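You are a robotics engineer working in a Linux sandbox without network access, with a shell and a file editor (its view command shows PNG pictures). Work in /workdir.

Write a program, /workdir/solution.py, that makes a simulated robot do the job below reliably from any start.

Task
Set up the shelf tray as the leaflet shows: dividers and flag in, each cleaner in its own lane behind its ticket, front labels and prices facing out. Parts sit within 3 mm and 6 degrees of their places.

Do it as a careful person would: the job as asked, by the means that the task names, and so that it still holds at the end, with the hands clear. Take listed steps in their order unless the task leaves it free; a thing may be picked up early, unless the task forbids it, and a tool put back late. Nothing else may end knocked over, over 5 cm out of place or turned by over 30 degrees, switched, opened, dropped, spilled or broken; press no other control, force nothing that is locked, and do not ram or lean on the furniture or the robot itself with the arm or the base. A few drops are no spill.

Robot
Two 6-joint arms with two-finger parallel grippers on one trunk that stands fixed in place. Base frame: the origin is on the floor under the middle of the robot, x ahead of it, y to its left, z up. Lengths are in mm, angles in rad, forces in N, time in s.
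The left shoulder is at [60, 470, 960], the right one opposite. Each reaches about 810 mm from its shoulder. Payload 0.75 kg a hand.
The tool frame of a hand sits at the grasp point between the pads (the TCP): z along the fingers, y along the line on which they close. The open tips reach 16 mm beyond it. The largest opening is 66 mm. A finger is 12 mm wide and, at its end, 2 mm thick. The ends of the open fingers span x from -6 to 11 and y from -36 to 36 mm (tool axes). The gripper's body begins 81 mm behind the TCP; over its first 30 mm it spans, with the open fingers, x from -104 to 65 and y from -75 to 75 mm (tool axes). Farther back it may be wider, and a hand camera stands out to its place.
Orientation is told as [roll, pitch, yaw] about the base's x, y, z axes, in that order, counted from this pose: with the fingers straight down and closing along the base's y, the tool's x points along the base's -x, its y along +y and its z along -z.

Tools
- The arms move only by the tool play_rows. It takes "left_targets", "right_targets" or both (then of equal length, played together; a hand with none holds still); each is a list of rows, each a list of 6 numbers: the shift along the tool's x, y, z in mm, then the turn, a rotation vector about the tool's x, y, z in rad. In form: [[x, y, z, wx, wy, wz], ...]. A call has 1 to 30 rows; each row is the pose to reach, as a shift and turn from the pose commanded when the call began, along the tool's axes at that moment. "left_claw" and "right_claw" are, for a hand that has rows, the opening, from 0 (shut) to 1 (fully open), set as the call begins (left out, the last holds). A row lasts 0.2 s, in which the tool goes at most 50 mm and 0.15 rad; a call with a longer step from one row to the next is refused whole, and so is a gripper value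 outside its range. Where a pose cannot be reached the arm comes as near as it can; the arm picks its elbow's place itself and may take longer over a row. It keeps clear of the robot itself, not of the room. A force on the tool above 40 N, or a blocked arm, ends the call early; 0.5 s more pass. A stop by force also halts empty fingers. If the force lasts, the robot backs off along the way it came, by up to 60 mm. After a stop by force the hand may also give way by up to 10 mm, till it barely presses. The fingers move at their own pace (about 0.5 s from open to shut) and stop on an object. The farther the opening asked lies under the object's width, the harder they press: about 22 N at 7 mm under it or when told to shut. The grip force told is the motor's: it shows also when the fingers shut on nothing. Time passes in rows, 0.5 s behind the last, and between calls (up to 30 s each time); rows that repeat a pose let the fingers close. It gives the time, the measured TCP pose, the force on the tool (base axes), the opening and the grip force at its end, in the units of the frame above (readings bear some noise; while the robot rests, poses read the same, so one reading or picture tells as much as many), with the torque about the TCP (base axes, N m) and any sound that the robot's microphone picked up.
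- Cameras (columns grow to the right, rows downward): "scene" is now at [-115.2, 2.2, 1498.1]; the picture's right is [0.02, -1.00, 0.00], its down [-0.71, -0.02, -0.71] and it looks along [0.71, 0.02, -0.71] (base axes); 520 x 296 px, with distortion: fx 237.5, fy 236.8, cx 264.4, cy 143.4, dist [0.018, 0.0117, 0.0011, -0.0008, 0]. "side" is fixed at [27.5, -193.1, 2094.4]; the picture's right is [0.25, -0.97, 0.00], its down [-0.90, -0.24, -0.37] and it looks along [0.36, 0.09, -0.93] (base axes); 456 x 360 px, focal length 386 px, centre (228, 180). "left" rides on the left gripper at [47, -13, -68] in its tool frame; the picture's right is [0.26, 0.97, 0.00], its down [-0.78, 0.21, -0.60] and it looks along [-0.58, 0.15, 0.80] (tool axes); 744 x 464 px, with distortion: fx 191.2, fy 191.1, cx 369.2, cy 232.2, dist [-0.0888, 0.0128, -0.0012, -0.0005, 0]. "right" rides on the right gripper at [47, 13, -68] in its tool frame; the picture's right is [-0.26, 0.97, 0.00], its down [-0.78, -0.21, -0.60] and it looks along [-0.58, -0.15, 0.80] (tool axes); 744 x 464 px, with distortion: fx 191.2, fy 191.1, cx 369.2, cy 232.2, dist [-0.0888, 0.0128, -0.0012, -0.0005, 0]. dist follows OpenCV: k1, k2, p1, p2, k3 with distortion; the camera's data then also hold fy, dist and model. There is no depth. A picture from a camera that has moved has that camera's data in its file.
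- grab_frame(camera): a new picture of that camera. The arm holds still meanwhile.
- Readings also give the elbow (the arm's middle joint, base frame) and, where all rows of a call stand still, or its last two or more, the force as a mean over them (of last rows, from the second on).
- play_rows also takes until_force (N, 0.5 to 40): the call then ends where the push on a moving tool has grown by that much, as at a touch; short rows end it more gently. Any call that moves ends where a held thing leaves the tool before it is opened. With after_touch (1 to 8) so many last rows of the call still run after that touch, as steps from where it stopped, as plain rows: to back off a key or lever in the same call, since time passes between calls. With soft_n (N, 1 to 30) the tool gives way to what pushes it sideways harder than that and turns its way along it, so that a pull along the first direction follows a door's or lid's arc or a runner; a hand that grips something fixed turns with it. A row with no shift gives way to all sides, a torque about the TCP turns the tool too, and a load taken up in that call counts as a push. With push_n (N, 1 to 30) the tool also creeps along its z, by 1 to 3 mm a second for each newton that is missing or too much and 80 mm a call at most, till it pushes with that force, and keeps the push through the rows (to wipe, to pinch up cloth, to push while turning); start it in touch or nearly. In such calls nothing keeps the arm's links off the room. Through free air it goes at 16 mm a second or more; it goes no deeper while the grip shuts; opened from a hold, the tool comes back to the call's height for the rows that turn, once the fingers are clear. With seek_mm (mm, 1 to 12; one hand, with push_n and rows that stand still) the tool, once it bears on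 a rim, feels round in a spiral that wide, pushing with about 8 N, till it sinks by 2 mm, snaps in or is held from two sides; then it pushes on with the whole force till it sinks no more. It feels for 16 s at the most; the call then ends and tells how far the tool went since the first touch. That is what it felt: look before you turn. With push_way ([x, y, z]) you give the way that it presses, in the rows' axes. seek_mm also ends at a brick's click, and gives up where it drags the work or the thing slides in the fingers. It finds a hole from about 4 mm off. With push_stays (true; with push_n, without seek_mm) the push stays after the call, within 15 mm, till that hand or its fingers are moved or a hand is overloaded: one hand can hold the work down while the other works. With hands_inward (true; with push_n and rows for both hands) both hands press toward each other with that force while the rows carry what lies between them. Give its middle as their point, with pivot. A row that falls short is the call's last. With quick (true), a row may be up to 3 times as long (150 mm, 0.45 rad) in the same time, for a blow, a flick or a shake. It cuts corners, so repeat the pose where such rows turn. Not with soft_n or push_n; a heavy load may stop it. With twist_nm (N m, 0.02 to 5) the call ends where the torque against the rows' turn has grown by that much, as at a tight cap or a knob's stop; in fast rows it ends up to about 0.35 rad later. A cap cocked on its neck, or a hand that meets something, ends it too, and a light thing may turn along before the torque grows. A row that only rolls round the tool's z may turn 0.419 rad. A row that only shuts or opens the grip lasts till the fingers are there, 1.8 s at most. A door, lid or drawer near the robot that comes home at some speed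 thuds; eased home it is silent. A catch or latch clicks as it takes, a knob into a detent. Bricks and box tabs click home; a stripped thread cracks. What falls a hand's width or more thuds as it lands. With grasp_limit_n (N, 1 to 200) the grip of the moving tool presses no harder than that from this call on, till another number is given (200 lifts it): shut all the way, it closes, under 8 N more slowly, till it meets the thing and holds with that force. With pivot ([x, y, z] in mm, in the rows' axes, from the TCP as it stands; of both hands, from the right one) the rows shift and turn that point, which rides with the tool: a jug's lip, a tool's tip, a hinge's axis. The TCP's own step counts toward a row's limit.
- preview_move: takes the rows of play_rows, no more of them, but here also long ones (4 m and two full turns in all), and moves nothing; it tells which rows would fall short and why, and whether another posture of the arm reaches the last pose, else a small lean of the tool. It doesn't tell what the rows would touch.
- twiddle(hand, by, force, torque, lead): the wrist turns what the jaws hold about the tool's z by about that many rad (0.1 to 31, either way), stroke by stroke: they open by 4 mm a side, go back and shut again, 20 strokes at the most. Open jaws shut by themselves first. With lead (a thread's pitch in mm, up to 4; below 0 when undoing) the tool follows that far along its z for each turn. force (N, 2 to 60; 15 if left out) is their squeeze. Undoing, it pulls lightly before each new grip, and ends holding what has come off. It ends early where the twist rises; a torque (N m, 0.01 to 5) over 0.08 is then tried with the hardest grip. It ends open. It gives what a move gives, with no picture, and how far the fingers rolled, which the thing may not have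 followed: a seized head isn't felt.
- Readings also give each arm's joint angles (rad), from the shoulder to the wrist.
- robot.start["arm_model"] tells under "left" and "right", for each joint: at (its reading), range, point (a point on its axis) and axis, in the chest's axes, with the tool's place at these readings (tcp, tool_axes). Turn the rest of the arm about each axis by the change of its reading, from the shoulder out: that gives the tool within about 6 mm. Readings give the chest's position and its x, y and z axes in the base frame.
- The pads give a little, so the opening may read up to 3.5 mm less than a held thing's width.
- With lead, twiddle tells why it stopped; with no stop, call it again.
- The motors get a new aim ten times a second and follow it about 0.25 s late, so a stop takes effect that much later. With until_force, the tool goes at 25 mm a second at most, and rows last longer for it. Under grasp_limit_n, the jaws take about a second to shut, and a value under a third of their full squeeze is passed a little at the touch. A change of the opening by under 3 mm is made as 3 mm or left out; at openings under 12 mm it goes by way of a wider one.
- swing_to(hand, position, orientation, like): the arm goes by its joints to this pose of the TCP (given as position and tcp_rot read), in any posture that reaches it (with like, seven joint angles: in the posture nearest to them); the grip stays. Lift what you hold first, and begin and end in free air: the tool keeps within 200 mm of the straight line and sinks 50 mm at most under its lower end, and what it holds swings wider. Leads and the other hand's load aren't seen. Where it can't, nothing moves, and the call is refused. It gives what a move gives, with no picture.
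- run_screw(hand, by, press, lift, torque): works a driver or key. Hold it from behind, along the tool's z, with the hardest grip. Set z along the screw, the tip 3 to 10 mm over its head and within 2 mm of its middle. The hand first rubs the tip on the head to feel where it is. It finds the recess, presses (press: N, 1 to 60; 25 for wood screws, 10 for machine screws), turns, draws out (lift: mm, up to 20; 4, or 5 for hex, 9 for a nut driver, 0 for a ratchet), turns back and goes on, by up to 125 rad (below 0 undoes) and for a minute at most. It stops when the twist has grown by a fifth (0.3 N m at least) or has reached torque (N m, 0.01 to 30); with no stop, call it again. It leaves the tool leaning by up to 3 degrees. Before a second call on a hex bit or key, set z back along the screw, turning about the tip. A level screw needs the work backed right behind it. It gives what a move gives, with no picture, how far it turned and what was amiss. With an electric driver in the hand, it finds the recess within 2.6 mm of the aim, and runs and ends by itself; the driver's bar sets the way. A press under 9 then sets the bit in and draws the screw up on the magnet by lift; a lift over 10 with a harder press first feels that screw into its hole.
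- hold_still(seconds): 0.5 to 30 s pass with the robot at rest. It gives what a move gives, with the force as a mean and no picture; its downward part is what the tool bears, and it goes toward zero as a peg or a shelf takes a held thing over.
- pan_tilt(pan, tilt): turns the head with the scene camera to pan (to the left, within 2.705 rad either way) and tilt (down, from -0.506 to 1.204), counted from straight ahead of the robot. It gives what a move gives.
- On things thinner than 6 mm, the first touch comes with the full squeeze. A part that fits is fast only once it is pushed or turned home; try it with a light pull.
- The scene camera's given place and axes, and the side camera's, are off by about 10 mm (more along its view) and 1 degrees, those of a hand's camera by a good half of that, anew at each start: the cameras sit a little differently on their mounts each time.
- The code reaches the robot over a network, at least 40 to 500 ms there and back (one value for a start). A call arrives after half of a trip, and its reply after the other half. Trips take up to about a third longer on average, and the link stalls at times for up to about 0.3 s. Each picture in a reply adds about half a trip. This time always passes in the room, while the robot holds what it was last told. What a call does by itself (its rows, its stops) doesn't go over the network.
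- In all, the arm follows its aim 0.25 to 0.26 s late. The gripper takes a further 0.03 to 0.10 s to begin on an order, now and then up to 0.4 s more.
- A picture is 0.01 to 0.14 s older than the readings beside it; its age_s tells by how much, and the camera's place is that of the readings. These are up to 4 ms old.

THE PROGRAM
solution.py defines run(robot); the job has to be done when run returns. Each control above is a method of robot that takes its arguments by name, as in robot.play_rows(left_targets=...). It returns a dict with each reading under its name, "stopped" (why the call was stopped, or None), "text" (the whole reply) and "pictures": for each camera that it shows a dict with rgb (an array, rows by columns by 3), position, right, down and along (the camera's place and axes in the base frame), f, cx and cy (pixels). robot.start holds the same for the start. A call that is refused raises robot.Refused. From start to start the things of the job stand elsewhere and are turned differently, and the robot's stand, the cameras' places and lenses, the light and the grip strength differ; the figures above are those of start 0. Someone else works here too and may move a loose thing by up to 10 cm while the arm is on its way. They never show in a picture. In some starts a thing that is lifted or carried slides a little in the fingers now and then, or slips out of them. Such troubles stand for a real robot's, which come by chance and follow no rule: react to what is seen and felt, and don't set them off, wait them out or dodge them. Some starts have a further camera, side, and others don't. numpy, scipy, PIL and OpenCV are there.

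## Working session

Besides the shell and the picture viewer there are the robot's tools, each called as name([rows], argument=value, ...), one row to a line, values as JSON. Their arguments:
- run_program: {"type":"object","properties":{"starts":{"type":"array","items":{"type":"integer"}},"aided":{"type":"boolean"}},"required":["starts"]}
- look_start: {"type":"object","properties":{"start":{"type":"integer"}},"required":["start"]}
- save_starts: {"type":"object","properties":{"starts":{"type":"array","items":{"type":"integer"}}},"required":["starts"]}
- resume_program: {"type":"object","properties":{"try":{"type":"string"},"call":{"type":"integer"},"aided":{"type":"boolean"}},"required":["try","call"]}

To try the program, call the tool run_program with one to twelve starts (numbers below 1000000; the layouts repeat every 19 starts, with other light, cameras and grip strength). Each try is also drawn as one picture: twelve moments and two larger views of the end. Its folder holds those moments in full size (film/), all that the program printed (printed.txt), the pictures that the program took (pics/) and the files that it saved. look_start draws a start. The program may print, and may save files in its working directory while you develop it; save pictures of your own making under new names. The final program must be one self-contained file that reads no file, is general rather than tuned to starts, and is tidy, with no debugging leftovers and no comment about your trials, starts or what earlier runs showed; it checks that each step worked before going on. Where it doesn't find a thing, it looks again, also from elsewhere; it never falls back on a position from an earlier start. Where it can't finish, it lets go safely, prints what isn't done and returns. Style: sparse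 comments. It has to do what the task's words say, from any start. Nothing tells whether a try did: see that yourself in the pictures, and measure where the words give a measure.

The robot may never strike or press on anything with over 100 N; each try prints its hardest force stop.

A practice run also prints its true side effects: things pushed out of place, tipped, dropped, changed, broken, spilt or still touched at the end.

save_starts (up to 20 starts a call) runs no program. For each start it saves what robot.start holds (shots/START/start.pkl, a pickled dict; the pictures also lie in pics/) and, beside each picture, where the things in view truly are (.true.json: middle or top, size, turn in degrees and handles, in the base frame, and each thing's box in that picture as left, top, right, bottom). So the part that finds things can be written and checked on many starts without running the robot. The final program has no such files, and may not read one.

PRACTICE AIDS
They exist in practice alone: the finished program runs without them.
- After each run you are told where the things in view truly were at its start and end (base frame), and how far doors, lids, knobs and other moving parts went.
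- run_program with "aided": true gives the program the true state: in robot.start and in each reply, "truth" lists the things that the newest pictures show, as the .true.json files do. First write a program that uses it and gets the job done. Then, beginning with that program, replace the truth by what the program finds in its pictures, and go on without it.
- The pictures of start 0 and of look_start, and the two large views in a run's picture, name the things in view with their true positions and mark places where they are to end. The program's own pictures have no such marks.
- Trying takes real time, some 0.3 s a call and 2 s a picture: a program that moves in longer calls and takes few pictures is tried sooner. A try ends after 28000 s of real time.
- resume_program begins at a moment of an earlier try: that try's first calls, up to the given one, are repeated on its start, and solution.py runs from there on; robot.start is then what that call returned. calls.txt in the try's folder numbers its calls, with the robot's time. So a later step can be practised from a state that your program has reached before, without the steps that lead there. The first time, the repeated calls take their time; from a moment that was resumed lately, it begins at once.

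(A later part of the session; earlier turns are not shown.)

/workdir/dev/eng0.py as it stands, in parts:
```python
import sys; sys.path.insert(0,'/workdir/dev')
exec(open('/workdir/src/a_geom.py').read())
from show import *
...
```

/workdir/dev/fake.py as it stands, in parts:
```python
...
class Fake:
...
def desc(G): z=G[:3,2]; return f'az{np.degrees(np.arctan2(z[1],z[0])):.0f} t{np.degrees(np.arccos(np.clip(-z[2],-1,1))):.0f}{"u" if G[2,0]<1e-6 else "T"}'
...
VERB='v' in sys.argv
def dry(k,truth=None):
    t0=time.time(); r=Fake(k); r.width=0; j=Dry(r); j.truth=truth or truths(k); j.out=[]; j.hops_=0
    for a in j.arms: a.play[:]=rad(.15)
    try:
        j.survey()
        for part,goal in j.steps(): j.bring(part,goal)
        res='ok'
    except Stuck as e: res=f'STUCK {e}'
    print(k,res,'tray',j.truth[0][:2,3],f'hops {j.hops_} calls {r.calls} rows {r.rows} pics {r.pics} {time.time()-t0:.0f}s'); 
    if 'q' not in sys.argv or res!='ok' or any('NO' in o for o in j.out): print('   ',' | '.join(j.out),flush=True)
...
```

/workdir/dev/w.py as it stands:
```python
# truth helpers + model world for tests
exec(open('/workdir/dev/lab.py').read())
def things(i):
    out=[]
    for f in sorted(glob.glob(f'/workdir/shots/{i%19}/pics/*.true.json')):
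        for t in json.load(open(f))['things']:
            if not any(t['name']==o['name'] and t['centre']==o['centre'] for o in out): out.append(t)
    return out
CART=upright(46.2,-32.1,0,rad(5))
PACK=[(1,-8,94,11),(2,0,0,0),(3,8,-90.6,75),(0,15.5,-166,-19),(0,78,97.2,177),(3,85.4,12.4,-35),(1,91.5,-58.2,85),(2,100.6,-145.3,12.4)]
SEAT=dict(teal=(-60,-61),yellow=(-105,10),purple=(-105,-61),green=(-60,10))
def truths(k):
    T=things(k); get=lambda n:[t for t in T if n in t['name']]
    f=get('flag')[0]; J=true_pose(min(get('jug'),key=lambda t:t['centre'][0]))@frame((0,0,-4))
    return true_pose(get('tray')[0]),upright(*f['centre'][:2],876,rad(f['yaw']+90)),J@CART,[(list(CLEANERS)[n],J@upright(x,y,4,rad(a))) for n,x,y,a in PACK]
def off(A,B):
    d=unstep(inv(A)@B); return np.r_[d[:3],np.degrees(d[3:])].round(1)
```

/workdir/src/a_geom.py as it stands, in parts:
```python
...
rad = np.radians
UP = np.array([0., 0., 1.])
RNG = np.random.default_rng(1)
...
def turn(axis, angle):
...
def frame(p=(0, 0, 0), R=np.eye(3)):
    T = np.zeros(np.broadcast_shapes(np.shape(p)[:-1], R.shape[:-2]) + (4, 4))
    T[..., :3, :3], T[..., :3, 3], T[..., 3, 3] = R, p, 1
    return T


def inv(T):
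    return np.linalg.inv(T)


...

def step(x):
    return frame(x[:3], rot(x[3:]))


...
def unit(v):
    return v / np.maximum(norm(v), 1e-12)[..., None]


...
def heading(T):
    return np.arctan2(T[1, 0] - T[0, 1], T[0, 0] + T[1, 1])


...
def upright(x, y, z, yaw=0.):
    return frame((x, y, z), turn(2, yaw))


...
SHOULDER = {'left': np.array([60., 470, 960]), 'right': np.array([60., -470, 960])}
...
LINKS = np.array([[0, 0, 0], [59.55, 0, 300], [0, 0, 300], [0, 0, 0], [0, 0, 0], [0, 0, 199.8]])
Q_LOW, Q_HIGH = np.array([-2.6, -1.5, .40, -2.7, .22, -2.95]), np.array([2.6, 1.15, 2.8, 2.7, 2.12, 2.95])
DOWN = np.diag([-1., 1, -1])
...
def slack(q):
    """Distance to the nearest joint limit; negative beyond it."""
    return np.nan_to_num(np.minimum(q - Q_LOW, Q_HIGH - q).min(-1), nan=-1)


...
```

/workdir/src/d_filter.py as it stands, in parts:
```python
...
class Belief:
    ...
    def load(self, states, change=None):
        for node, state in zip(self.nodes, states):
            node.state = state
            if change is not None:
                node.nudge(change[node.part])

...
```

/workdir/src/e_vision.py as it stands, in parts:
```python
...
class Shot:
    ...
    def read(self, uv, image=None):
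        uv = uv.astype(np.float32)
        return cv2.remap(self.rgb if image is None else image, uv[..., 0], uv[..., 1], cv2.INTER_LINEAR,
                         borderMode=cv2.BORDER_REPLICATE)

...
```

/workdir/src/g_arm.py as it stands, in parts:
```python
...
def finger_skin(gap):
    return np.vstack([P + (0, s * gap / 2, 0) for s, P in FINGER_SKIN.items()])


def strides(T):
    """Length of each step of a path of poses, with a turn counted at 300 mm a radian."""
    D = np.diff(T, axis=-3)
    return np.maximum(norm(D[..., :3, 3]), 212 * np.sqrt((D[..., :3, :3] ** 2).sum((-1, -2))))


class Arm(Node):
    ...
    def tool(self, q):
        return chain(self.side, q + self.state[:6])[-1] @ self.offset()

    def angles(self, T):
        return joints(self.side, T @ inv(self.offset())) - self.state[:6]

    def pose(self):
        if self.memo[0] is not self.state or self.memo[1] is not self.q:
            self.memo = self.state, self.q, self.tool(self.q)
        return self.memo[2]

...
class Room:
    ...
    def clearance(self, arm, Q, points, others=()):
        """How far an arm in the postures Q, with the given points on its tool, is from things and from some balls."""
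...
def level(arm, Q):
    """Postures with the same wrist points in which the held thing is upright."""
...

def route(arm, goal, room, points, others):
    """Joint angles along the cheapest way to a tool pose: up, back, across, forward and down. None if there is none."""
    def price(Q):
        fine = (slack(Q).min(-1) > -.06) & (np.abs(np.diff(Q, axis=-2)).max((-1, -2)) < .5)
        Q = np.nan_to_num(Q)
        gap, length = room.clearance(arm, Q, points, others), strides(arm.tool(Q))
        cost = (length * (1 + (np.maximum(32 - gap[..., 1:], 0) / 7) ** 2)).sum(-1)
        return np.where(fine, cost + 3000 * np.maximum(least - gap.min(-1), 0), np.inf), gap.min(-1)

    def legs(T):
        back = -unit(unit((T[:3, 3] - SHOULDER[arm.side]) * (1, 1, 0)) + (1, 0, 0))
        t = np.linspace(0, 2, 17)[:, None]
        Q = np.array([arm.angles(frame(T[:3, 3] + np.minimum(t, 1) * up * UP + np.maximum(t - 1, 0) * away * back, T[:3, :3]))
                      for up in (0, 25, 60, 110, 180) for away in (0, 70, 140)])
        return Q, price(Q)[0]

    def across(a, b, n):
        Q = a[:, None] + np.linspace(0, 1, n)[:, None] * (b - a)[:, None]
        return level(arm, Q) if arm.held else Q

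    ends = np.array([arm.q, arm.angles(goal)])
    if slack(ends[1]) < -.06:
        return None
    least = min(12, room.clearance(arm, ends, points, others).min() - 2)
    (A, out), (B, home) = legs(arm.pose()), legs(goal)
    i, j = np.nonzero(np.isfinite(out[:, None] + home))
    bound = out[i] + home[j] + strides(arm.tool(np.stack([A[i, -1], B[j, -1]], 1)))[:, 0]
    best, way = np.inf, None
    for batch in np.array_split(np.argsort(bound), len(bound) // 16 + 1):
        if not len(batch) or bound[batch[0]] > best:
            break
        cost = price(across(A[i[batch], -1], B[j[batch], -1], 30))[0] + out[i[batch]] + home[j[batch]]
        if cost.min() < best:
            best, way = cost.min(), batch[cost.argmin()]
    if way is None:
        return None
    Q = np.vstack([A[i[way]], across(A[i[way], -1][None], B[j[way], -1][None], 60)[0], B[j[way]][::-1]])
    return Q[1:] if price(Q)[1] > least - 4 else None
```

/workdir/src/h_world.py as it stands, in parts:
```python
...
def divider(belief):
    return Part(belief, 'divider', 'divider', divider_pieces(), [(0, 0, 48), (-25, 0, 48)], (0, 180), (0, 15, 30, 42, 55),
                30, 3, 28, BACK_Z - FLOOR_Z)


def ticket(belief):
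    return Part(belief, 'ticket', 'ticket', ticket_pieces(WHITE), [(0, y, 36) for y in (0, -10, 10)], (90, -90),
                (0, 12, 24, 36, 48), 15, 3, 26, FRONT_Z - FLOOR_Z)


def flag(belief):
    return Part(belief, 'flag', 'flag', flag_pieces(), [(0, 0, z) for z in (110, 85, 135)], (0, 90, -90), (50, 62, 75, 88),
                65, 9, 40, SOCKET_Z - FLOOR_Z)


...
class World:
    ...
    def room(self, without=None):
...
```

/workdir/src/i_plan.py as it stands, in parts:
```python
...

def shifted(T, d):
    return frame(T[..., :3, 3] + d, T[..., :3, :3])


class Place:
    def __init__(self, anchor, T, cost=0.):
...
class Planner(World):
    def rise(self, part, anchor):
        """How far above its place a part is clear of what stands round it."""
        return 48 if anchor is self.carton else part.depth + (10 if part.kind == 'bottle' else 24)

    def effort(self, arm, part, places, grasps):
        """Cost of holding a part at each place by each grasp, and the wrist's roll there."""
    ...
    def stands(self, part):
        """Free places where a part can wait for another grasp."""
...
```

```bash
cd /workdir && export OMP_NUM_THREADS=1 && (python3 dev/fake.py "range(0,10)" v > tmp/dryA.txt 2>&1 & python3 dev/fake.py "range(10,19)" v > tmp/dryB.txt 2>&1; wait); cat tmp/dryA.txt tmp/dryB.txt | grep -v '^  ' ; python3 - <<'E'
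import re
for f in 'AB':
    L=open(f'/workdir/tmp/dry{f}.txt').read().split('\n')
    for a,b in zip(L[::2],L[1::2]):
        w=b.split(' | ')
        bad=[i for i,x in enumerate(w) if 'NO' in x]
        if bad:
            i=bad[0]; j=max(k for k in range(i+1) if ':' in w[k] or k==0)
            print(a.split()[0],len(bad),' | '.join(w[j:i+2]))
E
```

```text
0 STUCK it does not go into its place tray [494.  -1.] hops 11 calls 279 rows 2039 pics 121 8s
1 STUCK it does not go into its place tray [501.  55.] hops 10 calls 232 rows 1769 pics 111 8s
2 STUCK it does not go into its place tray [450. 142.] hops 10 calls 237 rows 1760 pics 106 8s
3 ok tray [471. -22.] hops 22 calls 550 rows 3840 pics 197 12s
4 STUCK no grasp reaches both the part and its place tray [506.  40.] hops 4 calls 101 rows 724 pics 49 4s
5 ok tray [435.  37.] hops 24 calls 610 rows 3878 pics 214 12s
6 ok tray [407.  86.] hops 22 calls 518 rows 3567 pics 186 12s
7 STUCK it does not go into its place tray [353. -21.] hops 16 calls 375 rows 2726 pics 153 10s
8 ok tray [390. 103.] hops 20 calls 480 rows 3434 pics 180 11s
9 ok tray [415.  52.] hops 22 calls 555 rows 3740 pics 192 12s
10 STUCK it does not go into its place tray [361.  21.] hops 10 calls 235 rows 1777 pics 106 8s
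11 STUCK it does not go into its place tray [396.  -4.] hops 11 calls 258 rows 2012 pics 116 9s
12 ok tray [428.  52.] hops 22 calls 589 rows 3966 pics 198 13s
13 ok tray [453.  59.] hops 23 calls 571 rows 3733 pics 204 13s
14 STUCK no grasp reaches both the part and its place tray [438.  -6.] hops 9 calls 225 rows 1627 pics 99 6s
15 ok tray [472.  49.] hops 23 calls 607 rows 3991 pics 208 13s
16 ok tray [413.  40.] hops 22 calls 546 rows 3604 pics 199 11s
17 ok tray [381.  39.] hops 21 calls 537 rows 3489 pics 187 10s
18 STUCK it does not go into its place tray [510.  98.] hops 11 calls 265 rows 1912 pics 116 8s
0 5 flag:L az0 t75u>az3 t75u 4,3 | <az75 t50u d297> | NOGO-left[ 569.    3. 1088.] | <az30 t50u d388>
1 5 flag:L az1 t50u>az-1 t50u 4,3 | <az75 t50u d297> | NOGO-left[ 579.   54. 1066.] | <az15 t50u d389>
2 5 toil:R az81 t48u>az15 t48u@t-129 0,0 | <az-60 t35u d345> | NOGO-right[ 451.   12. 1111.] | <az-75 t65u d214>
6 1 toil:L az-44 t60T>az6 t60T 0,0 | <az15 t80u d453> | NOGO-left[ 381. -166. 1066.] | <az30 t35u d229>
7 5 toil:R az96 t48u>az42 t48u 0,0 | <az-60 t50u d269> | NOGO-right[ 324.  116. 1111.] | <az-0 t50u d344>
8 1 toil:L az-55 t60u>az1 t60u 0,0 | <az80 t20u d496> | NOVIEW | bath:R az-65 t35u>az91 t35u@t-129 1,0
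10 5 toil:R az34 t60u>az52 t60u 2,1 | <az-15 t65u d269> | NOGO-right[ 398.  151. 1110.] | <az-60 t50u d268>
11 5 toil:R az17 t60u>az43 t60u 2,0 | <az0 t50u d345> | NOGO-right[ 418.  130. 1110.] | <az-45 t50u d268>
18 5 toil:R az87 t48u>az14 t48u@t-129 0,0 | <az0 t50u d450> | NOGO-right[ 509.  -32. 1111.] | <az-75 t50u d267>
```

```bash
cd /workdir && export OMP_NUM_THREADS=1 && cat > tmp/dbg1.py <<'E'
import sys
src=open('/workdir/dev/fake.py').read().split("if __name__")[0]
exec(src)
_route=route
def route(arm,goal,room,points,others):
    Q=_route(arm,goal,room,points,others)
    if Q is None and arm.held:
        ends=np.array([arm.q,arm.angles(goal)])
        print('held',arm.held.name,'ends',ends.round(2),'slack',slack(ends),'clear',room.clearance(arm,ends,points),room.clearance(arm,ends,points,others), arm.pose()[:3,3],goal[:3,3])
        for nm,T in (('out',arm.pose()),('home',goal)):
            back = -unit(unit((T[:3, 3] - SHOULDER[arm.side]) * (1, 1, 0)) + (1, 0, 0)); t = np.linspace(0, 2, 17)[:, None]
            for up in (0,25,60,110,180):
                row=[]
                for away in (0,70,140):
                    Q=arm.angles(frame(T[:3, 3] + np.minimum(t, 1) * up * UP + np.maximum(t - 1, 0) * away * back, T[:3, :3]))
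                    row.append(f'{slack(Q).min():.2f}/{room.clearance(arm,np.nan_to_num(Q),points,others).min():.0f}')
                print(nm,up,row)
        raise SystemExit
    return Q
dry(int(sys.argv[1]))
E
for k in 0 2 7 10; do python3 tmp/dbg1.py $k; done
```

```text
held flag ends [[-0.19 -0.15  2.16  2.34  0.26 -2.4 ]
 [-0.99  0.93  0.47  1.19  1.11 -1.24]] slack [0.04 0.07] clear [28.    6.93] [28.    6.93] [ 533.83  416.16 1085.31] [ 569.08    2.93 1088.15]
out 0 ['0.04/28', '0.04/28', '0.04/28']
out 25 ['-0.02/28', '-0.02/28', '-0.02/28']
out 60 ['-0.04/28', '-0.04/28', '-0.04/28']
out 110 ['-0.04/28', '-0.04/28', '-0.04/28']
out 180 ['-0.04/28', '-0.04/28', '-0.04/28']
home 0 ['0.07/7', '0.07/0', '0.07/0']
home 25 ['-1.00/7', '-1.00/7', '-1.00/7']
home 60 ['-1.00/7', '-1.00/7', '-1.00/7']
home 110 ['-1.00/7', '-1.00/7', '-1.00/7']
home 180 ['-1.00/7', '-1.00/7', '-1.00/7']
held toilet cleaner ends [[-0.12 -0.02  1.76  0.85  1.42 -1.68]
 [ 1.06  0.59  0.75 -0.61  1.21  0.84]] slack [0.7  0.35] clear [14.97 19.18] [14.97 19.18] [ 430.78 -364.26 1074.13] [ 451.22   12.07 1110.75]
out 0 ['0.70/15', '0.66/15', '0.57/15']
out 25 ['0.64/15', '0.61/15', '0.51/15']
out 60 ['0.57/15', '0.53/15', '0.43/15']
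out 110 ['0.45/15', '0.42/15', '0.32/15']
out 180 ['0.28/15', '0.26/15', '0.17/15']
home 0 ['0.35/19', '0.35/19', '0.35/19']
home 25 ['0.18/19', '0.18/19', '0.18/19']
home 60 ['-1.00/19', '-1.00/19', '-1.00/19']
home 110 ['-1.00/19', '-1.00/19', '-1.00/19']
home 180 ['-1.00/19', '-1.00/19', '-1.00/19']
held toilet cleaner ends [[ 0.16 -0.21  1.97  0.85  1.41 -1.69]
 [ 1.27  0.6   0.73 -0.44  1.09  0.59]] slack [0.71 0.33] clear [29.12 13.86] [29.12 13.86] [ 331.91 -277.46 1073.99] [ 323.59  116.18 1110.75]
out 0 ['0.71/29', '0.63/16', '0.47/16']
out 25 ['0.66/29', '0.60/29', '0.47/29']
out 60 ['0.58/29', '0.52/29', '0.40/29']
out 110 ['0.47/29', '0.41/29', '0.30/29']
out 180 ['0.31/29', '0.26/29', '0.16/29']
home 0 ['0.33/14', '0.33/12', '0.33/12']
home 25 ['0.14/14', '0.14/14', '0.14/14']
home 60 ['-1.00/14', '-1.00/14', '-1.00/14']
home 110 ['-1.00/14', '-1.00/14', '-1.00/14']
home 180 ['-1.00/14', '-1.00/14', '-1.00/14']
held toilet cleaner ends [[-0.6  -0.62  2.41  1.09  1.14 -1.58]
 [ 1.13  0.73  0.63 -0.27  0.77  0.31]] slack [0.39 0.23] clear [14.97 18.33] [14.97 18.33] [ 340.81 -467.31 1072.96] [ 397.81  150.65 1109.83]
out 0 ['0.39/15', '0.29/15', '0.05/15']
out 25 ['0.39/15', '0.37/15', '0.00/15']
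out 60 ['0.39/15', '0.39/15', '-0.06/15']
out 110 ['0.39/15', '0.39/15', '-0.13/15']
out 180 ['0.39/15', '0.35/15', '-0.20/15']
home 0 ['0.23/18', '0.23/12', '0.23/12']
home 25 ['-0.01/18', '-0.01/18', '-0.01/18']
home 60 ['-1.00/18', '-1.00/18', '-1.00/18']
home 110 ['-1.00/18', '-1.00/18', '-1.00/18']
home 180 ['-1.00/18', '-1.00/18', '-1.00/18']
```

```bash
cd /workdir && export OMP_NUM_THREADS=1 && python3 - <<'E'
s=open('src/g_arm.py').read()
a=s.index('def route(')
s=s[:a]+'''def route(arm, goal, room, points, others):
    """Joint angles along a cheap way to a tool pose, with a leg up, aside and up at either end. None if there is none."""
    def price(Q):
        fine = (slack(Q).min(-1) > -.06) & (np.abs(np.diff(Q, axis=-2)).max((-1, -2)) < .5)
        Q = np.nan_to_num(Q)
        gap, length = room.clearance(arm, Q, points, others), strides(arm.tool(Q))
        cost = (length * (1 + (np.maximum(32 - gap[..., 1:], 0) / 7) ** 2)).sum(-1)
        return np.where(fine & (gap.min(-1) > least), cost, np.inf)

    def legs(T, at_random):
        back = -unit(unit((T[:3, 3] - SHOULDER[arm.side]) * (1, 1, 0)) + (1, 0, 0))
        moves = [(up * UP, away * back, more * UP) for up, away, more in [
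            (0, 0, 0), (25, 0, 0), (60, 0, 0), (110, 0, 0), (180, 0, 0), (0, 70, 0), (0, 140, 0), (25, 70, 0), (60, 70, 0),
            (110, 70, 0), (110, 140, 0), (180, 140, 0), (0, 70, 70), (12, 100, 130), (25, 140, 70), (60, 140, 110)]]
        if at_random:
            moves = [(120 * up ** 3 * UP, 200 * away * turn(2, 4 * (way - .5)) @ back, 200 * more * UP)
                     for up, away, way, more in RNG.random((90, 4))]
        Q = arm.angles(shifted(T, np.clip(np.arange(25)[:, None] / 8 - np.arange(3), 0, 1) @ np.array(moves)))
        cost = price(Q)
        keep = np.flatnonzero(np.isfinite(cost))[:16]
        return Q[keep], cost[keep]

    def across(a, b, n):
        Q = a[:, None] + np.linspace(0, 1, n)[:, None] * (b - a)[:, None]
        return level(arm, Q) if arm.held else Q

    ends = np.array([arm.q, arm.angles(goal)])
    if slack(ends[1]) < -.06:
        return None
    least = min(9, room.clearance(arm, ends, points, others).min() - 2.5)
    for attempt in range(5):
        (A, out), (B, home) = legs(arm.pose(), attempt), legs(goal, attempt)
        i, j = (k.ravel() for k in np.indices((len(A), len(B))))
        bound = out[i] + home[j] + strides(arm.tool(np.stack([A[i, -1], B[j, -1]], 1)))[:, 0]
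        best, way = np.inf, None
        for batch in np.array_split(np.argsort(bound), len(bound) // 16 + 1):
            if not len(batch) or bound[batch[0]] > best:
                break
            middles = across(A[i[batch], -1], B[j[batch], -1], 40)
            cost = price(middles) + out[i[batch]] + home[j[batch]]
            k = cost.argmin()
            if cost[k] < best:
                best, way = cost[k], np.vstack([A[i[batch[k]], 1:], middles[k], B[j[batch[k]], ::-1]])
        if way is not None:
            return way
    return None
'''
open('src/g_arm.py','w').write(s)
s=open('src/i_plan.py').read()
blk='''def shifted(T, d):
    return frame(T[..., :3, 3] + d, T[..., :3, :3])


'''
s=s.replace(blk,''); open('src/i_plan.py','w').write(s)
s=open('src/a_geom.py').read()
s=s.replace('def step(x):',blk+'def step(x):'); open('src/a_geom.py','w').write(s)
E
cat > tmp/dryall.sh <<'E'
cd /workdir; export OMP_NUM_THREADS=1
python3 dev/fake.py "range(0,10)" v $@ > tmp/dryA.txt 2>&1 & python3 dev/fake.py "range(10,19)" v $@ > tmp/dryB.txt 2>&1; wait
python3 - <<'F'
for f in 'AB':
    L=open(f'/workdir/tmp/dry{f}.txt').read().split('\n')
    for a,b in zip(L[::2],L[1::2]):
        print(a)
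        w=b.split(' | ')
        bad=[i for i,x in enumerate(w) if 'NO' in x]
        if bad:
            i=bad[0]; j=max(k for k in range(i+1) if ':' in w[k] or k==0)
            print('     ',len(bad),' | '.join(w[j:i+2]))
        elif 'STUCK' in a: print('     ',' | '.join(x for x in w if ':' in x)[-300:])
F
E
bash tmp/dryall.sh
```

```text
0 ok tray [494.  -1.] hops 23 calls 595 rows 3940 pics 211 12s
1 ok tray [501.  55.] hops 23 calls 545 rows 3615 pics 206 14s
2 ok tray [450. 142.] hops 20 calls 489 rows 3424 pics 180 14s
3 ok tray [471. -22.] hops 22 calls 564 rows 3879 pics 199 15s
4 STUCK no grasp reaches both the part and its place tray [506.  40.] hops 4 calls 101 rows 726 pics 49 4s
      divi:L az-4 t30u>az7 t30u@t7 3,1 | divi:R az7 t55u>az7 t55u 0,0 | divi:L az-4 t30u>az7 t30u 3,1 | divi:L az-4 t15u>az7 t15u 1,0
5 ok tray [435.  37.] hops 24 calls 598 rows 3840 pics 212 14s
6 ok tray [407.  86.] hops 21 calls 520 rows 3613 pics 187 18s
7 ok tray [353. -21.] hops 20 calls 467 rows 3276 pics 181 15s
8 ok tray [390. 103.] hops 20 calls 474 rows 3368 pics 180 13s
      1 toil:L az-55 t60u>az1 t60u 0,0 | <az80 t20u d496> | NOVIEW | bath:R az-65 t35u>az91 t35u@t-129 1,0
9 ok tray [415.  52.] hops 22 calls 550 rows 3720 pics 192 14s
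10 ok tray [361.  21.] hops 20 calls 470 rows 3270 pics 178 12s
11 ok tray [396.  -4.] hops 20 calls 497 rows 3481 pics 185 12s
12 ok tray [428.  52.] hops 22 calls 597 rows 3895 pics 200 14s
13 ok tray [453.  59.] hops 23 calls 571 rows 3737 pics 204 14s
14 STUCK no grasp reaches both the part and its place tray [438.  -6.] hops 9 calls 227 rows 1628 pics 99 6s
      divi:L az-6 t30u>az4 t30u@t7 3,0 | divi:R az4 t30u>az4 t30u 0,0 | divi:L az-6 t30u>az4 t30u 3,0 | divi:L az-6 t30u>az4 t30u 1,0 | gree:L az-96 t48u>az-86 t48u@t121 5,5 | gree:R az94 t36u>az94 t36u 5,2 | purp:L az-96 t24u>az-86 t24u 1,1 | yell:L az0 t0u>az0 t0u 1,1 | teal:L az84 t24u>az94 t24u 1,2
15 ok tray [472.  49.] hops 23 calls 602 rows 3923 pics 208 15s
16 ok tray [413.  40.] hops 22 calls 535 rows 3583 pics 197 15s
17 ok tray [381.  39.] hops 21 calls 530 rows 3492 pics 187 14s
18 ok tray [510.  98.] hops 24 calls 584 rows 3960 pics 211 16s
```

```bash
cd /workdir && export OMP_NUM_THREADS=1 && cat > tmp/dbg2.py <<'E'
import sys
src=open('/workdir/dev/fake.py').read().split("if __name__")[0]
exec(src)
_plan=Job.plan
def plan(s,part,goal):
    try: return _plan(s,part,goal)
    except Stuck:
        places=[Place(part.parent,part.state),goal]+s.stands(part)
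        print(part.name,[p.pose()[:3,3].round() for p in places], np.degrees([heading(p.pose()) for p in places]).round())
        for arm in s.arms:
            c=s.effort(arm,part,places,part.grasps)[0]
            poses=np.array([p.pose() for p in places])
            for k,G in enumerate(part.grasps):
                T=poses@G; sl=np.min([slack(arm.angles(shifted(T,d))) for d in (0,s.rise(part,s.tray)*UP)],0)
                gap=s.room(part).clearance(arm,np.nan_to_num(arm.angles(T)),np.vstack([HAND_SKIN, finger_skin(part.opening)]))
                if np.isfinite(c[:,k]).any(): print(arm.side,desc(G),G[:3,3].round(),c[:,k].round(0),'slack',sl,'gap',gap.round())
        raise
Job.plan=plan
dry(int(sys.argv[1]))
E
python3 tmp/dbg2.py 4 q | cut -c1-200 | head -60; python3 tmp/dbg2.py 14 q| cut -c1-200
```

```text
green [array([485., 481., 884.]), array([442., -98., 888.]), array([411., 151., 888.]), array([421.,  73., 888.]), array([431., -13., 888.]), array([442., -98., 888.])] [-4.  7.  7.  7.  7.  7.]
left az0 t0u [ 0.  4. 44.] [inf inf  1.  1. inf inf] slack [ 0.78 -1.    0.52  0.43 -1.   -1.  ] gap [ 0. 30. 12. 12. 30. 30.]
left az90 t12u [ 0.  2. 45.] [inf inf  1. inf inf inf] slack [ 0.79 -1.    0.44 -1.   -1.   -1.  ] gap [ 0. 30. 12. 11. 30. 30.]
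left az90 t12T [ 0. -5. 43.] [inf inf  2. inf inf inf] slack [ 0.79 -1.    0.43 -1.   -1.   -1.  ] gap [ 0. 30. 11.  8. 30. 30.]
left az90 t24u [-0. -0. 45.] [inf inf  5. inf inf inf] slack [ 0.76 -1.    0.2  -1.   -1.   -1.  ] gap [ 0. 30.  6. 30. 30. 30.]
left az90 t24T [ 0. -6. 42.] [inf inf  7. inf inf inf] slack [ 0.77 -1.    0.18 -1.   -1.   -1.  ] gap [ 0. 30.  4. 30. 30. 30.]
left az0 t0u [ 0. -4. 44.] [inf inf  1.  1. inf inf] slack [ 0.78 -1.    0.67  0.39 -1.   -1.  ] gap [ 0. 30. 12. 12. 30. 30.]
left az-90 t12u [ 0. -2. 45.] [inf inf  1.  2. inf inf] slack [ 0.74 -1.    0.8   0.59 -1.   -1.  ] gap [ 0. 30. 12. 11. 12. 30.]
left az-90 t12T [-0.  5. 43.] [inf inf  1.  5. inf inf] slack [ 0.74 -1.    0.63  0.5  -1.   -1.  ] gap [ 0. 30. 12.  4. 12. 30.]
left az-90 t24u [-0.  0. 45.] [inf inf  1. inf  1. inf] slack [ 0.67 -1.    0.7   0.69  0.43 -1.  ] gap [ 0. 30. 12.  0. 12. 30.]
left az-90 t24T [-0.  6. 42.] [inf inf  1. inf  3. inf] slack [ 0.67 -1.    0.69  0.64  0.45 -1.  ] gap [ 0. 30. 12.  0.  8. 30.]
left az-90 t36u [-0.  2. 45.] [inf inf  1. inf  5. inf] slack [ 0.59 -1.    0.57  0.56  0.54 -1.  ] gap [ 0.  0. 12.  0.  4.  0.]
left az-90 t36T [-0.  8. 40.] [inf inf  3. inf inf inf] slack [0.59 0.07 0.56 0.55 0.55 0.07] gap [0. 0. 8. 0. 0. 0.]
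left az-90 t48u [-0.  4. 44.] [ 2. inf  5. inf inf inf] slack [0.49 0.34 0.54 0.46 0.44 0.34] gap [9. 0. 4. 0. 0. 0.]
left az-90 t48T [-0.  8. 39.] [ 2. inf inf inf inf inf] slack [0.49 0.35 0.54 0.46 0.43 0.35] gap [9. 0. 0. 0. 0. 0.]
left az0 t0u [ 0. -6. 44.] [inf inf  1.  2. inf inf] slack [ 0.78 -1.    0.51  0.36 -1.   -1.  ] gap [ 0. 30. 12. 11. 30. 30.]
left az90 t12u [ 0. -8. 45.] [inf inf  3. inf inf inf] slack [ 0.78 -1.    0.42 -1.   -1.   -1.  ] gap [ 0. 30.  8.  4. 30. 30.]
left az90 t12T [  0. -15.  43.] [inf inf  5. inf inf inf] slack [ 0.78 -1.    0.4  -1.   -1.   -1.  ] gap [ 0. 30.  4. 30. 30. 30.]
left az90 t48T [ -0. -18.  39.] [ 5. inf inf inf inf inf] slack [ 0.62 -1.   -1.   -1.   -1.   -1.  ] gap [ 4. 30. 30. 30. 30. 30.]
left az0 t0u [  0. -14.  44.] [inf inf  2.  6. inf inf] slack [ 0.78 -1.    0.65  0.3  -1.   -1.  ] gap [ 0. 30. 11.  4. 30. 30.]
left az-90 t12u [  0. -12.  45.] [inf inf  1.  1. inf inf] slack [ 0.74 -1.    0.77  0.56 -1.   -1.  ] gap [ 0. 30. 12. 12. 30. 30.]
left az-90 t12T [-0. -5. 43.] [inf inf  1.  1. inf inf] slack [ 0.74 -1.    0.61  0.48 -1.   -1.  ] gap [ 0. 30. 12. 12. 12. 30.]
left az-90 t24u [ -0. -10.  45.] [inf inf  1.  3.  1. inf] slack [ 0.68 -1.    0.7   0.67  0.35 -1.  ] gap [ 0. 30. 12.  8. 12. 30.]
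left az-90 t24T [-0. -4. 42.] [inf inf  1.  5.  3. inf] slack [ 0.68 -1.    0.69  0.62  0.41 -1.  ] gap [ 0. 30. 12.  4.  8. 30.]
left az-90 t36u [-0. -8. 45.] [inf inf  1. inf  3. inf] slack [ 0.6  -1.    0.57  0.56  0.51 -1.  ] gap [ 0.  0. 12.  0.  8.  0.]
left az-90 t36T [-0. -2. 40.] [inf inf  1. inf inf inf] slack [ 0.6  -1.    0.56  0.55  0.52 -1.  ] gap [ 0.  0. 12.  0.  0.  0.]
left az-90 t48u [-0. -6. 44.] [inf inf  3. inf inf inf] slack [0.51 0.3  0.53 0.46 0.45 0.3 ] gap [0. 0. 8. 0. 0. 0.]
left az-90 t48T [-0. -2. 39.] [inf inf  5. inf inf inf] slack [0.51 0.31 0.53 0.45 0.44 0.31] gap [0. 0. 4. 0. 0. 0.]
left az0 t0u [ 0. 14. 44.] [inf inf  1. inf inf inf] slack [ 0.77 -1.    0.54  0.44 -1.   -1.  ] gap [ 0. 30. 12.  0. 30. 30.]
left az90 t12u [ 0. 12. 45.] [inf inf  1.  5. inf inf] slack [ 0.79 -1.    0.46  0.11 -1.   -1.  ] gap [ 0. 30. 12. 11. 30. 30.]
left az90 t12T [ 0.  5. 43.] [inf inf  1. inf inf inf] slack [ 0.79 -1.    0.46 -0.01 -1.   -1.  ] gap [ 0. 30. 12. 12. 30. 30.]
left az90 t24u [-0. 10. 45.] [inf inf  2. inf inf inf] slack [ 0.78 -1.    0.23 -1.   -1.   -1.  ] gap [ 0. 30. 12. 30. 30. 30.]
left az90 t24T [ 0.  4. 42.] [inf inf  4. inf inf inf] slack [ 0.78 -1.    0.22 -1.   -1.   -1.  ] gap [ 0. 30.  8. 30. 30. 30.]
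left az0 t0u [ 0.  6. 44.] [inf inf  1.  2. inf inf] slack [ 0.78 -1.    0.69  0.47 -1.   -1.  ] gap [ 0. 30. 12. 11. 30. 30.]
left az-90 t12u [ 0.  8. 45.] [inf inf  1. inf inf inf] slack [ 0.73 -1.    0.82  0.62 -0.05 -1.  ] gap [ 0. 30. 12.  0. 12. 30.]
left az-90 t12T [-0. 15. 43.] [inf inf  1. inf  6. inf] slack [ 0.73 -1.    0.65  0.52  0.12 -1.  ] gap [ 0. 30. 12.  0.  8. 30.]
left az-90 t24u [-0. 10. 45.] [inf inf  1. inf  5. inf] slack [ 0.66 -1.    0.7   0.72  0.47 -1.  ] gap [ 0. 30. 12.  0.  4. 30.]
left az-90 t24T [-0. 16. 42.] [inf inf  3. inf inf inf] slack [ 0.66 -1.    0.69  0.66  0.49 -1.  ] gap [ 0. 30.  8.  0.  0. 30.]
left az-90 t36u [-0. 12. 45.] [inf inf  3. inf inf inf] slack [0.57 0.12 0.58 0.56 0.57 0.12] gap [0. 0. 8. 0. 0. 0.]
left az-90 t36T [-0. 18. 40.] [ 2. inf inf inf inf inf] slack [0.57 0.22 0.57 0.55 0.58 0.22] gap [9. 0. 0. 0. 0. 0.]
left az-90 t48u [-0. 14. 44.] [ 2. inf inf inf inf inf] slack [0.47 0.38 0.56 0.47 0.44 0.38] gap [11.  0.  0.  0.  0.  0.]
left az-90 t48T [-0. 18. 39.] [ 1. inf inf inf inf inf] slack [0.47 0.39 0.55 0.47 0.43 0.39] gap [13.  0.  0.  0.  0.  0.]
right az0 t0u [ 0.  4. 44.] [inf  2. inf inf inf  2.] slack [-1.    0.43 -1.   -1.   -1.    0.43] gap [30. 11. 30. 30. 30. 11.]
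right az90 t12u [ 0.  2. 45.] [inf inf inf inf  5. inf] slack [-1.    0.57 -1.   -1.    0.09  0.57] gap [30.  0. 30. 30. 12.  0.]
right az90 t12T [ 0. -5. 43.] [inf inf inf inf  3. inf] slack [-1.    0.58 -1.   -1.    0.19  0.58] gap [30.  0. 30. 30. 12.  0.]
right az90 t24u [-0. -0. 45.] [inf inf inf inf  1. inf] slack [-1.    0.64 -1.   -1.    0.46  0.64] gap [30.  0. 30. 30. 12.  0.]
right az90 t24T [ 0. -6. 42.] [inf inf inf inf  3. inf] slack [-1.    0.65 -1.   -1.    0.47  0.65] gap [30.  0. 30. 30.  8.  0.]
right az90 t36u [-0. -2. 45.] [inf inf inf inf  5. inf] slack [-1.    0.68 -1.    0.21  0.53  0.68] gap [30.  0. 30.  0.  4.  0.]
right az-90 t12u [ 0. -2. 45.] [inf  6. inf inf inf  6.] slack [-1.    0.16 -1.   -1.   -1.    0.16] gap [30.  6. 30. 30. 30.  6.]
right az-90 t12T [-0.  5. 43.] [inf  9. inf inf inf  9.] slack [-1.    0.09 -1.   -1.   -1.    0.09] gap [30.  4. 30. 30. 30.  4.]
right az0 t0u [ 0. -6. 44.] [inf  2. inf inf inf  2.] slack [-1.    0.49 -1.   -1.   -1.    0.49] gap [30. 11. 30. 30. 30. 11.]
right az90 t12u [ 0. -8. 45.] [inf inf inf inf  3. inf] slack [-1.    0.59 -1.   -1.    0.21  0.59] gap [30.  0. 30. 30. 12.  0.]
right az90 t12T [  0. -15.  43.] [inf inf inf inf  2. inf] slack [-1.    0.6  -1.   -1.    0.28  0.6 ] gap [30.  0. 30. 30. 11.  0.]
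right az90 t24u [ -0. -10.  45.] [inf inf inf inf  5. inf] slack [-1.    0.66 -1.   -1.    0.48  0.66] gap [30.  0. 30. 30.  4.  0.]
right az-90 t12T [-0. -5. 43.] [inf  3. inf inf inf  3.] slack [-1.    0.21 -1.   -1.   -1.    0.21] gap [30. 11. 30. 30. 30. 11.]
right az90 t12u [ 0. 12. 45.] [inf  2. inf inf inf  2.] slack [-1.    0.55 -1.   -1.   -0.12  0.55] gap [30. 11. 30. 30. 12. 11.]
right az90 t24u [-0. 10. 45.] [inf inf inf inf  1. inf] slack [-1.    0.62 -1.   -1.    0.43  0.62] gap [30.  0. 30. 30. 12.  0.]
right az90 t24T [ 0.  4. 42.] [inf inf inf inf  1. inf] slack [-1.    0.63 -1.   -1.    0.44  0.63] gap [30.  0. 30. 30. 12.  0.]
right az90 t36u [-0.  8. 45.] [inf inf inf inf  3. inf] slack [-1.    0.66 -1.    0.09  0.51  0.66] gap [30.  0. 30.  0.  8.  0.]
right az90 t36T [-0.  2. 40.] [inf inf inf inf  5. inf] slack [-1.    0.67 -1.    0.19  0.52  0.67] gap [30.  0. 30.  0.  4.  0.]
flag [array([488., 411., 884.]), array([520.,  -0., 888.])] [-6.  4.]
left az0 t50u [ -4.   0. 118.] [ 4. inf] slack [ 0.01 -1.  ] gap [30. 30.]
left az0 t62u [ -5.   0. 117.] [inf  1.] slack [-0.1   0.23] gap [30. 28.]
left az0 t75u [ -7.   0. 115.] [inf  3.] slack [-0.33  0.34] gap [30.  8.]
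left az0 t50T [-8. -0. 87.] [inf  9.] slack [-0.1   0.02] gap [30.  4.]
left az0 t62u [-5.  0. 92.] [inf  5.] slack [-0.22  0.32] gap [30.  4.]
left az0 t50u [ -4.   0. 143.] [ 2. inf] slack [ 0.1 -1. ] gap [30. 30.]
left az0 t62u [ -5.   0. 142.] [inf  3.] slack [-0.17  0.06] gap [30. 30.]
left az0 t62T [ -9.  -0. 136.] [inf  2.] slack [-0.15  0.14] gap [30. 17.]
left az0 t75u [ -7.   0. 140.] [inf  0.] slack [-0.3   0.37] gap [30. 30.]
left az0 t88u [ -8.   0. 139.] [inf  1.] slack [-0.36  0.33] gap [30. 12.]
right az0 t50u [ -4.   0. 118.] [inf  2.] slack [-1.    0.13] gap [30. 30.]
right az0 t50T [ -8.  -0. 112.] [inf  1.] slack [-1.    0.21] gap [30. 21.]
right az0 t62u [ -5.   0. 117.] [inf  0.] slack [-1.    0.45] gap [30. 28.]
right az0 t75u [ -7.   0. 115.] [inf  3.] slack [-1.    0.44] gap [30.  8.]
right az90 t62u [ -0.  -5. 117.] [inf  0.] slack [-1.    0.28] gap [30. 26.]
right az90 t62T [ -0.  -9. 111.] [inf  0.] slack [-1.    0.33] gap [30. 22.]
right az0 t50T [-8. -0. 87.] [inf  5.] slack [-1.    0.34] gap [30.  4.]
right az0 t62u [-5.  0. 92.] [inf  5.] slack [-1.    0.42] gap [30.  4.]
right az90 t50T [-0. -8. 87.] [inf  3.] slack [-1.   0.1] gap [30. 12.]
right az90 t62u [-0. -5. 92.] [inf  5.] slack [-1.    0.34] gap [30.  4.]
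right az90 t62T [-0. -9. 86.] [inf  5.] slack [-1.    0.34] gap [30.  4.]
right az0 t62u [ -5.   0. 142.] [inf  0.] slack [-1.    0.38] gap [30. 30.]
right az0 t62T [ -9.  -0. 136.] [inf  0.] slack [-1.    0.43] gap [30. 17.]
right az0 t75u [ -7.   0. 140.] [inf  0.] slack [-1.    0.47] gap [30. 30.]
right az0 t88u [ -8.   0. 139.] [inf  1.] slack [-1.    0.43] gap [30. 12.]
right az90 t62u [ -0.  -5. 142.] [inf  2.] slack [-1.    0.14] gap [30. 30.]
right az90 t62T [ -0.  -9. 136.] [inf  1.] slack [-1.    0.21] gap [30. 30.]
right az90 t75u [ -0.  -7. 140.] [inf  0.] slack [-1.    0.39] gap [30. 18.]
right az90 t75T [ -0.  -9. 134.] [inf  2.] slack [-1.    0.38] gap [30. 10.]
14 STUCK no grasp reaches both the part and its place tray [438.  -6.] hops 9 calls 227 rows 1628 pics 99 6s
    divi:L az-6 t30u>az4 t30u@t7 3,0 | divi:R az4 t30u>az4 t30u 0,0 | divi:L az-6 t30u>az4 t30u 3,0 | divi:L az-6 t30u>az4 t30u 1,0 | gree:L az-96 t48u>az-86 t48u@t121 5,5 | gree:R az94 t36u>az94 t36u
```

```bash
cd /workdir && export OMP_NUM_THREADS=1 && python3 - <<'E'
exec(open('/workdir/dev/w.py').read())
for k in range(19):
    tr,ho,ca,b=truths(k)
    print(k,*[f'{T[0,3]:.0f},{T[1,3]:.0f},{np.degrees(heading(T)):.0f}'.ljust(14) for T in (tr,ho,ca)], 'rel',(ho[:2,3]-tr[:2,3]).round(),(ca[:2,3]-tr[:2,3]).round())
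st=pickle.load(open('shots/0/start.pkl','rb'))
print([ (j['range']) for j in st['arm_model']['left']['joints']] if 'joints' in st['arm_model']['left'] else st['arm_model']['left'])
print(set(t['name'] for t in things(0)))
E
```

```text
0 494,-1,3       541,416,0      512,-399,8     rel [ 47. 417.] [  18. -398.]
1 501,55,-1      532,470,1      511,-351,-11   rel [ 31. 415.] [  10. -406.]
2 450,142,0      485,568,0      467,-245,0     rel [ 35. 426.] [  17. -387.]
3 471,-22,-4     485,418,0      449,-431,-1    rel [ 14. 440.] [ -22. -409.]
4 506,40,7       544,467,-4     520,-342,-7    rel [ 38. 427.] [  14. -382.]
5 435,37,2       489,478,-2     453,-345,-1    rel [ 54. 441.] [  18. -382.]
6 407,86,-9      417,523,2      410,-290,1     rel [ 10. 437.] [   3. -376.]
7 353,-21,-3     371,432,7      362,-398,-9    rel [ 18. 453.] [   9. -377.]
8 390,103,1      427,528,-2     409,-295,5     rel [ 37. 425.] [  19. -398.]
9 415,52,-7      421,523,1      396,-340,-5    rel [  6. 471.] [ -19. -392.]
10 361,21,-8      384,470,2      385,-350,-2    rel [ 23. 449.] [  24. -371.]
11 396,-4,-2      435,418,0      402,-428,-4    rel [ 39. 422.] [   6. -424.]
12 428,52,-3      424,472,3      411,-345,5     rel [ -4. 420.] [ -17. -397.]
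13 453,59,3       479,516,-1     455,-330,-7    rel [ 26. 457.] [   2. -389.]
14 438,-6,4       488,411,-6     490,-383,4     rel [ 50. 417.] [  52. -377.]
15 472,49,-2      495,477,-1     460,-325,0     rel [ 23. 428.] [ -12. -374.]
16 413,40,1       428,484,5      402,-362,-4    rel [ 15. 444.] [ -11. -402.]
17 381,39,1       432,471,-1     419,-347,-8    rel [ 51. 432.] [  38. -386.]
18 510,98,-1      535,518,0      506,-335,6     rel [ 25. 420.] [  -4. -433.]
{'at': [1.07722, 0.47752, 0.0, 0.76969, 0.00017, 1.91114, 1.07146], 'range': [[-3.05433, 3.05433], [-1.81514, 1.22173], [0.0, 0.0], [0.03491, 3.10669], [-3.05433, 3.05433], [-1.8326, 2.19911], [-3.05433, 3.05433]], 'point': [[60.0, 470.0, -48.1], [60.0, 470.0, 0.0], [60.0, 470.0, 0.0], [150.4, 302.0, 239.1], [240.2, 135.0, 302.7], [285.1, 51.5, 334.5], [284.2, 53.1, 229.7]], 'axis': [[0.0, 0.0, -1.0], [0.8807, 0.4737, 0.0], [0.0, 0.0, 0.0], [0.8807, 0.4737, 0.0], [-0.4491, 0.835, -0.318], [0.8807, 0.4736, -0.0002], [0.0082, -0.0147, 0.9999]], 'slides': [False, False, False, False, False, False, False], 'tcp': [283.5, 54.5, 134.8], 'tool_axes': [[-1.0, 0.0051, 0.0075], [0.0052, 0.9999, 0.0147], [-0.0074, 0.0147, -0.9999]]}
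{'teal price ticket', 'green price ticket', 'small bathroom cleaner bottle', 'small toilet cleaner bottle', 'small bleach bottle', 'offer flag', 'yellow price ticket', 'shelf tray', 'small floor cleaner jug', 'purple price ticket', 'lane divider'}
```

View /workdir/start0/pics/000_scene.png

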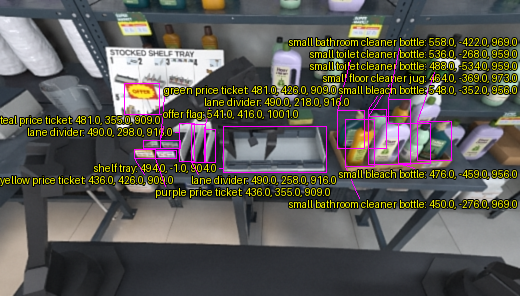

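```bash
cd /workdir && export OMP_NUM_THREADS=1 && python3 - <<'E'
s=open('src/h_world.py').read()
s=s.replace("""[(0, y, 36) for y in (0, -10, 10)], (90, -90),
                (0, 12, 24, 36, 48), 15, 3, 26,""","""[(0, y, 36) for y in (0, -8, 8, -16, 16)], (90, -90),
                range(0, 55, 6), 15, 3, 22,""")
s=s.replace("""[(0, 0, z) for z in (110, 85, 135)], (0, 90, -90), (50, 62, 75, 88),
                65,""","""[(0, 0, z) for z in (125, 105, 145, 85)], (0, 90, -90),
                range(40, 91, 5), 65,""")
s=s.replace("(0, 15, 30, 42, 55),","(0, 15, 25, 35, 45, 55),")
open('src/h_world.py','w').write(s)
s=open('src/a_geom.py').read()
s=s.replace("-2.7, .22, -2.95","-2.7, .14, -2.95"); open('src/a_geom.py','w').write(s)
s=open('dev/fake.py').read()
s=s.replace("def dry(k,truth=None):\n    t0=time.time(); r=Fake(k);","""def layout(k):
    if k<19: return truths(k)
    g=np.random.default_rng(k); x,y=g.uniform(365,510),g.uniform(-15,125)
    J=lambda dx,dy: upright(x+dx+g.uniform(-20,20),y+dy+g.uniform(-20,20),876,rad(g.uniform(-9,9)))
    tr,ho,ca=J(0,0),J(28,437),J(8,-395); j=ca@inv(CART)
    return tr,ho,ca,[(list(CLEANERS)[n],j@upright(x,y,4,rad(a))) for n,x,y,a in PACK]
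def dry(k,truth=None):
    truth=layout(k); t0=time.time(); r=Fake(k%19);""")
open('dev/fake.py','w').write(s)
E
sed -i 's/"range(0,10)"/"${A:-range(0,10)}"/; s/"range(10,19)"/"${B:-range(10,19)}"/' tmp/dryall.sh
A="[4,0,1]+list(range(19,34))" B="[14,3,18]+list(range(34,49))" bash tmp/dryall.sh
```

```text
4 STUCK no grasp reaches both the part and its place tray [506.  40.] hops 10 calls 244 rows 1682 pics 109 7s
       az7 t55u>az7 t55u 0,0 | divi:L az-4 t25u>az7 t25u 3,1 | divi:L az-4 t25u>az7 t25u 1,0 | gree:L az-94 t42u>az-83 t42u@t121 2,5 | gree:L az-83 t24u>az-83 t24u@t-44 1,1 | gree:R az97 t18u>az97 t18u 3,3 | purp:L az-94 t24u>az-83 t24u 1,1 | yell:L az-94 t6u>az-83 t6u 1,1 | teal:L az86 t18u>az97 t18u 1,1
0 ok tray [494.  -1.] hops 23 calls 569 rows 3842 pics 211 14s
1 ok tray [501.  55.] hops 23 calls 559 rows 3652 pics 206 14s
19 ok tray [416.91  97.02] hops 20 calls 467 rows 3342 pics 178 16s
20 ok tray [390.48  50.46] hops 22 calls 530 rows 3577 pics 194 12s
21 ok tray [486.65  53.38] hops 23 calls 598 rows 3863 pics 208 13s
22 ok tray [401.66  19.03] hops 21 calls 532 rows 3546 pics 192 13s
23 ok tray [450.77  59.35] hops 23 calls 591 rows 3809 pics 208 16s
24 ok tray [415.88  41.98] hops 22 calls 553 rows 3767 pics 195 15s
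25 ok tray [376.97 -20.24] hops 20 calls 501 rows 3547 pics 183 15s
26 ok tray [418.99  26.33] hops 22 calls 540 rows 3589 pics 197 13s
27 ok tray [451.02  21.88] hops 22 calls 544 rows 3680 pics 202 15s
28 ok tray [499.14  90.17] hops 23 calls 622 rows 3927 pics 207 14s
29 ok tray [373.03  46.49] hops 21 calls 501 rows 3457 pics 185 14s
30 ok tray [382.88  48.78] hops 21 calls 534 rows 3587 pics 196 15s
31 STUCK no grasp reaches both the part and its place tray [502.87  -6.62] hops 10 calls 245 rows 1693 pics 109 7s
      z3 t45u>az3 t45u 0,0 | divi:L az-6 t35u>az3 t35u 5,2 | divi:L az-6 t35u>az3 t35u 1,0 | gree:L az-96 t36u>az-87 t36u@t121 2,3 | gree:L az-87 t30u>az-87 t30u@t-44 1,2 | gree:R az93 t12u>az93 t12u 1,1 | purp:L az-96 t30u>az-87 t30u 1,2 | yell:L az-96 t18u>az-87 t18u 1,1 | teal:L az84 t18u>az93 t18u 1,3
32 ok tray [383.32  58.03] hops 21 calls 524 rows 3503 pics 187 13s
33 ok tray [445.65  54.76] hops 23 calls 571 rows 3780 pics 204 15s
14 STUCK no grasp reaches both the part and its place tray [438.  -6.] hops 9 calls 224 rows 1609 pics 99 8s
      i:L az-6 t25u>az4 t25u@t7 3,0 | divi:R az4 t35u>az4 t35u 0,0 | divi:L az-6 t25u>az4 t25u 3,0 | divi:L az-6 t25u>az4 t25u 1,0 | gree:L az-96 t42u>az-86 t42u@t121 1,5 | gree:R az94 t36u>az94 t36u 3,3 | purp:L az-96 t24u>az-86 t24u 1,1 | yell:L az-96 t12u>az-86 t12u 1,1 | teal:L az84 t18u>az94 t18u 1,2
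3 ok tray [471. -22.] hops 22 calls 542 rows 3802 pics 199 15s
18 ok tray [510.  98.] hops 23 calls 546 rows 3728 pics 201 15s
34 ok tray [355.29 113.15] hops 20 calls 485 rows 3368 pics 180 13s
35 ok tray [431.4   67.06] hops 22 calls 517 rows 3496 pics 190 12s
36 ok tray [406.95  36.89] hops 22 calls 535 rows 3562 pics 197 12s
37 ok tray [449.86  85.75] hops 22 calls 593 rows 3910 pics 200 14s
38 ok tray [444.25  25.35] hops 22 calls 534 rows 3661 pics 200 14s
39 ok tray [423.18  52.76] hops 23 calls 552 rows 3621 pics 200 14s
40 ok tray [488.51  64.46] hops 23 calls 571 rows 3713 pics 206 14s
41 ok tray [488.39 105.59] hops 23 calls 600 rows 3837 pics 207 13s
42 ok tray [491.57  54.34] hops 23 calls 587 rows 3833 pics 210 14s
43 ok tray [440.38   4.7 ] hops 22 calls 537 rows 3724 pics 197 14s
      1 gree:R az92 t36u>az92 t36u 7,2 | <az-88 t42u d340> | NOVIEW | purp:L az-94 t24u>az-88 t24u 1,1
44 ok tray [379.   39.9] hops 21 calls 502 rows 3409 pics 185 13s
45 ok tray [458.65  71.46] hops 22 calls 552 rows 3603 pics 194 14s
46 ok tray [487.22   0.69] hops 23 calls 543 rows 3721 pics 207 14s
      1 divi:R az8 t55u>az8 t55u 0,0 | <az9 t15u d195> | NOVIEW | divi:L az5 t35u>az8 t35u 5,1
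47 ok tray [471.17  74.66] hops 23 calls 591 rows 3803 pics 208 13s
48 ok tray [421.77  76.19] hops 21 calls 539 rows 3604 pics 188 14s
```

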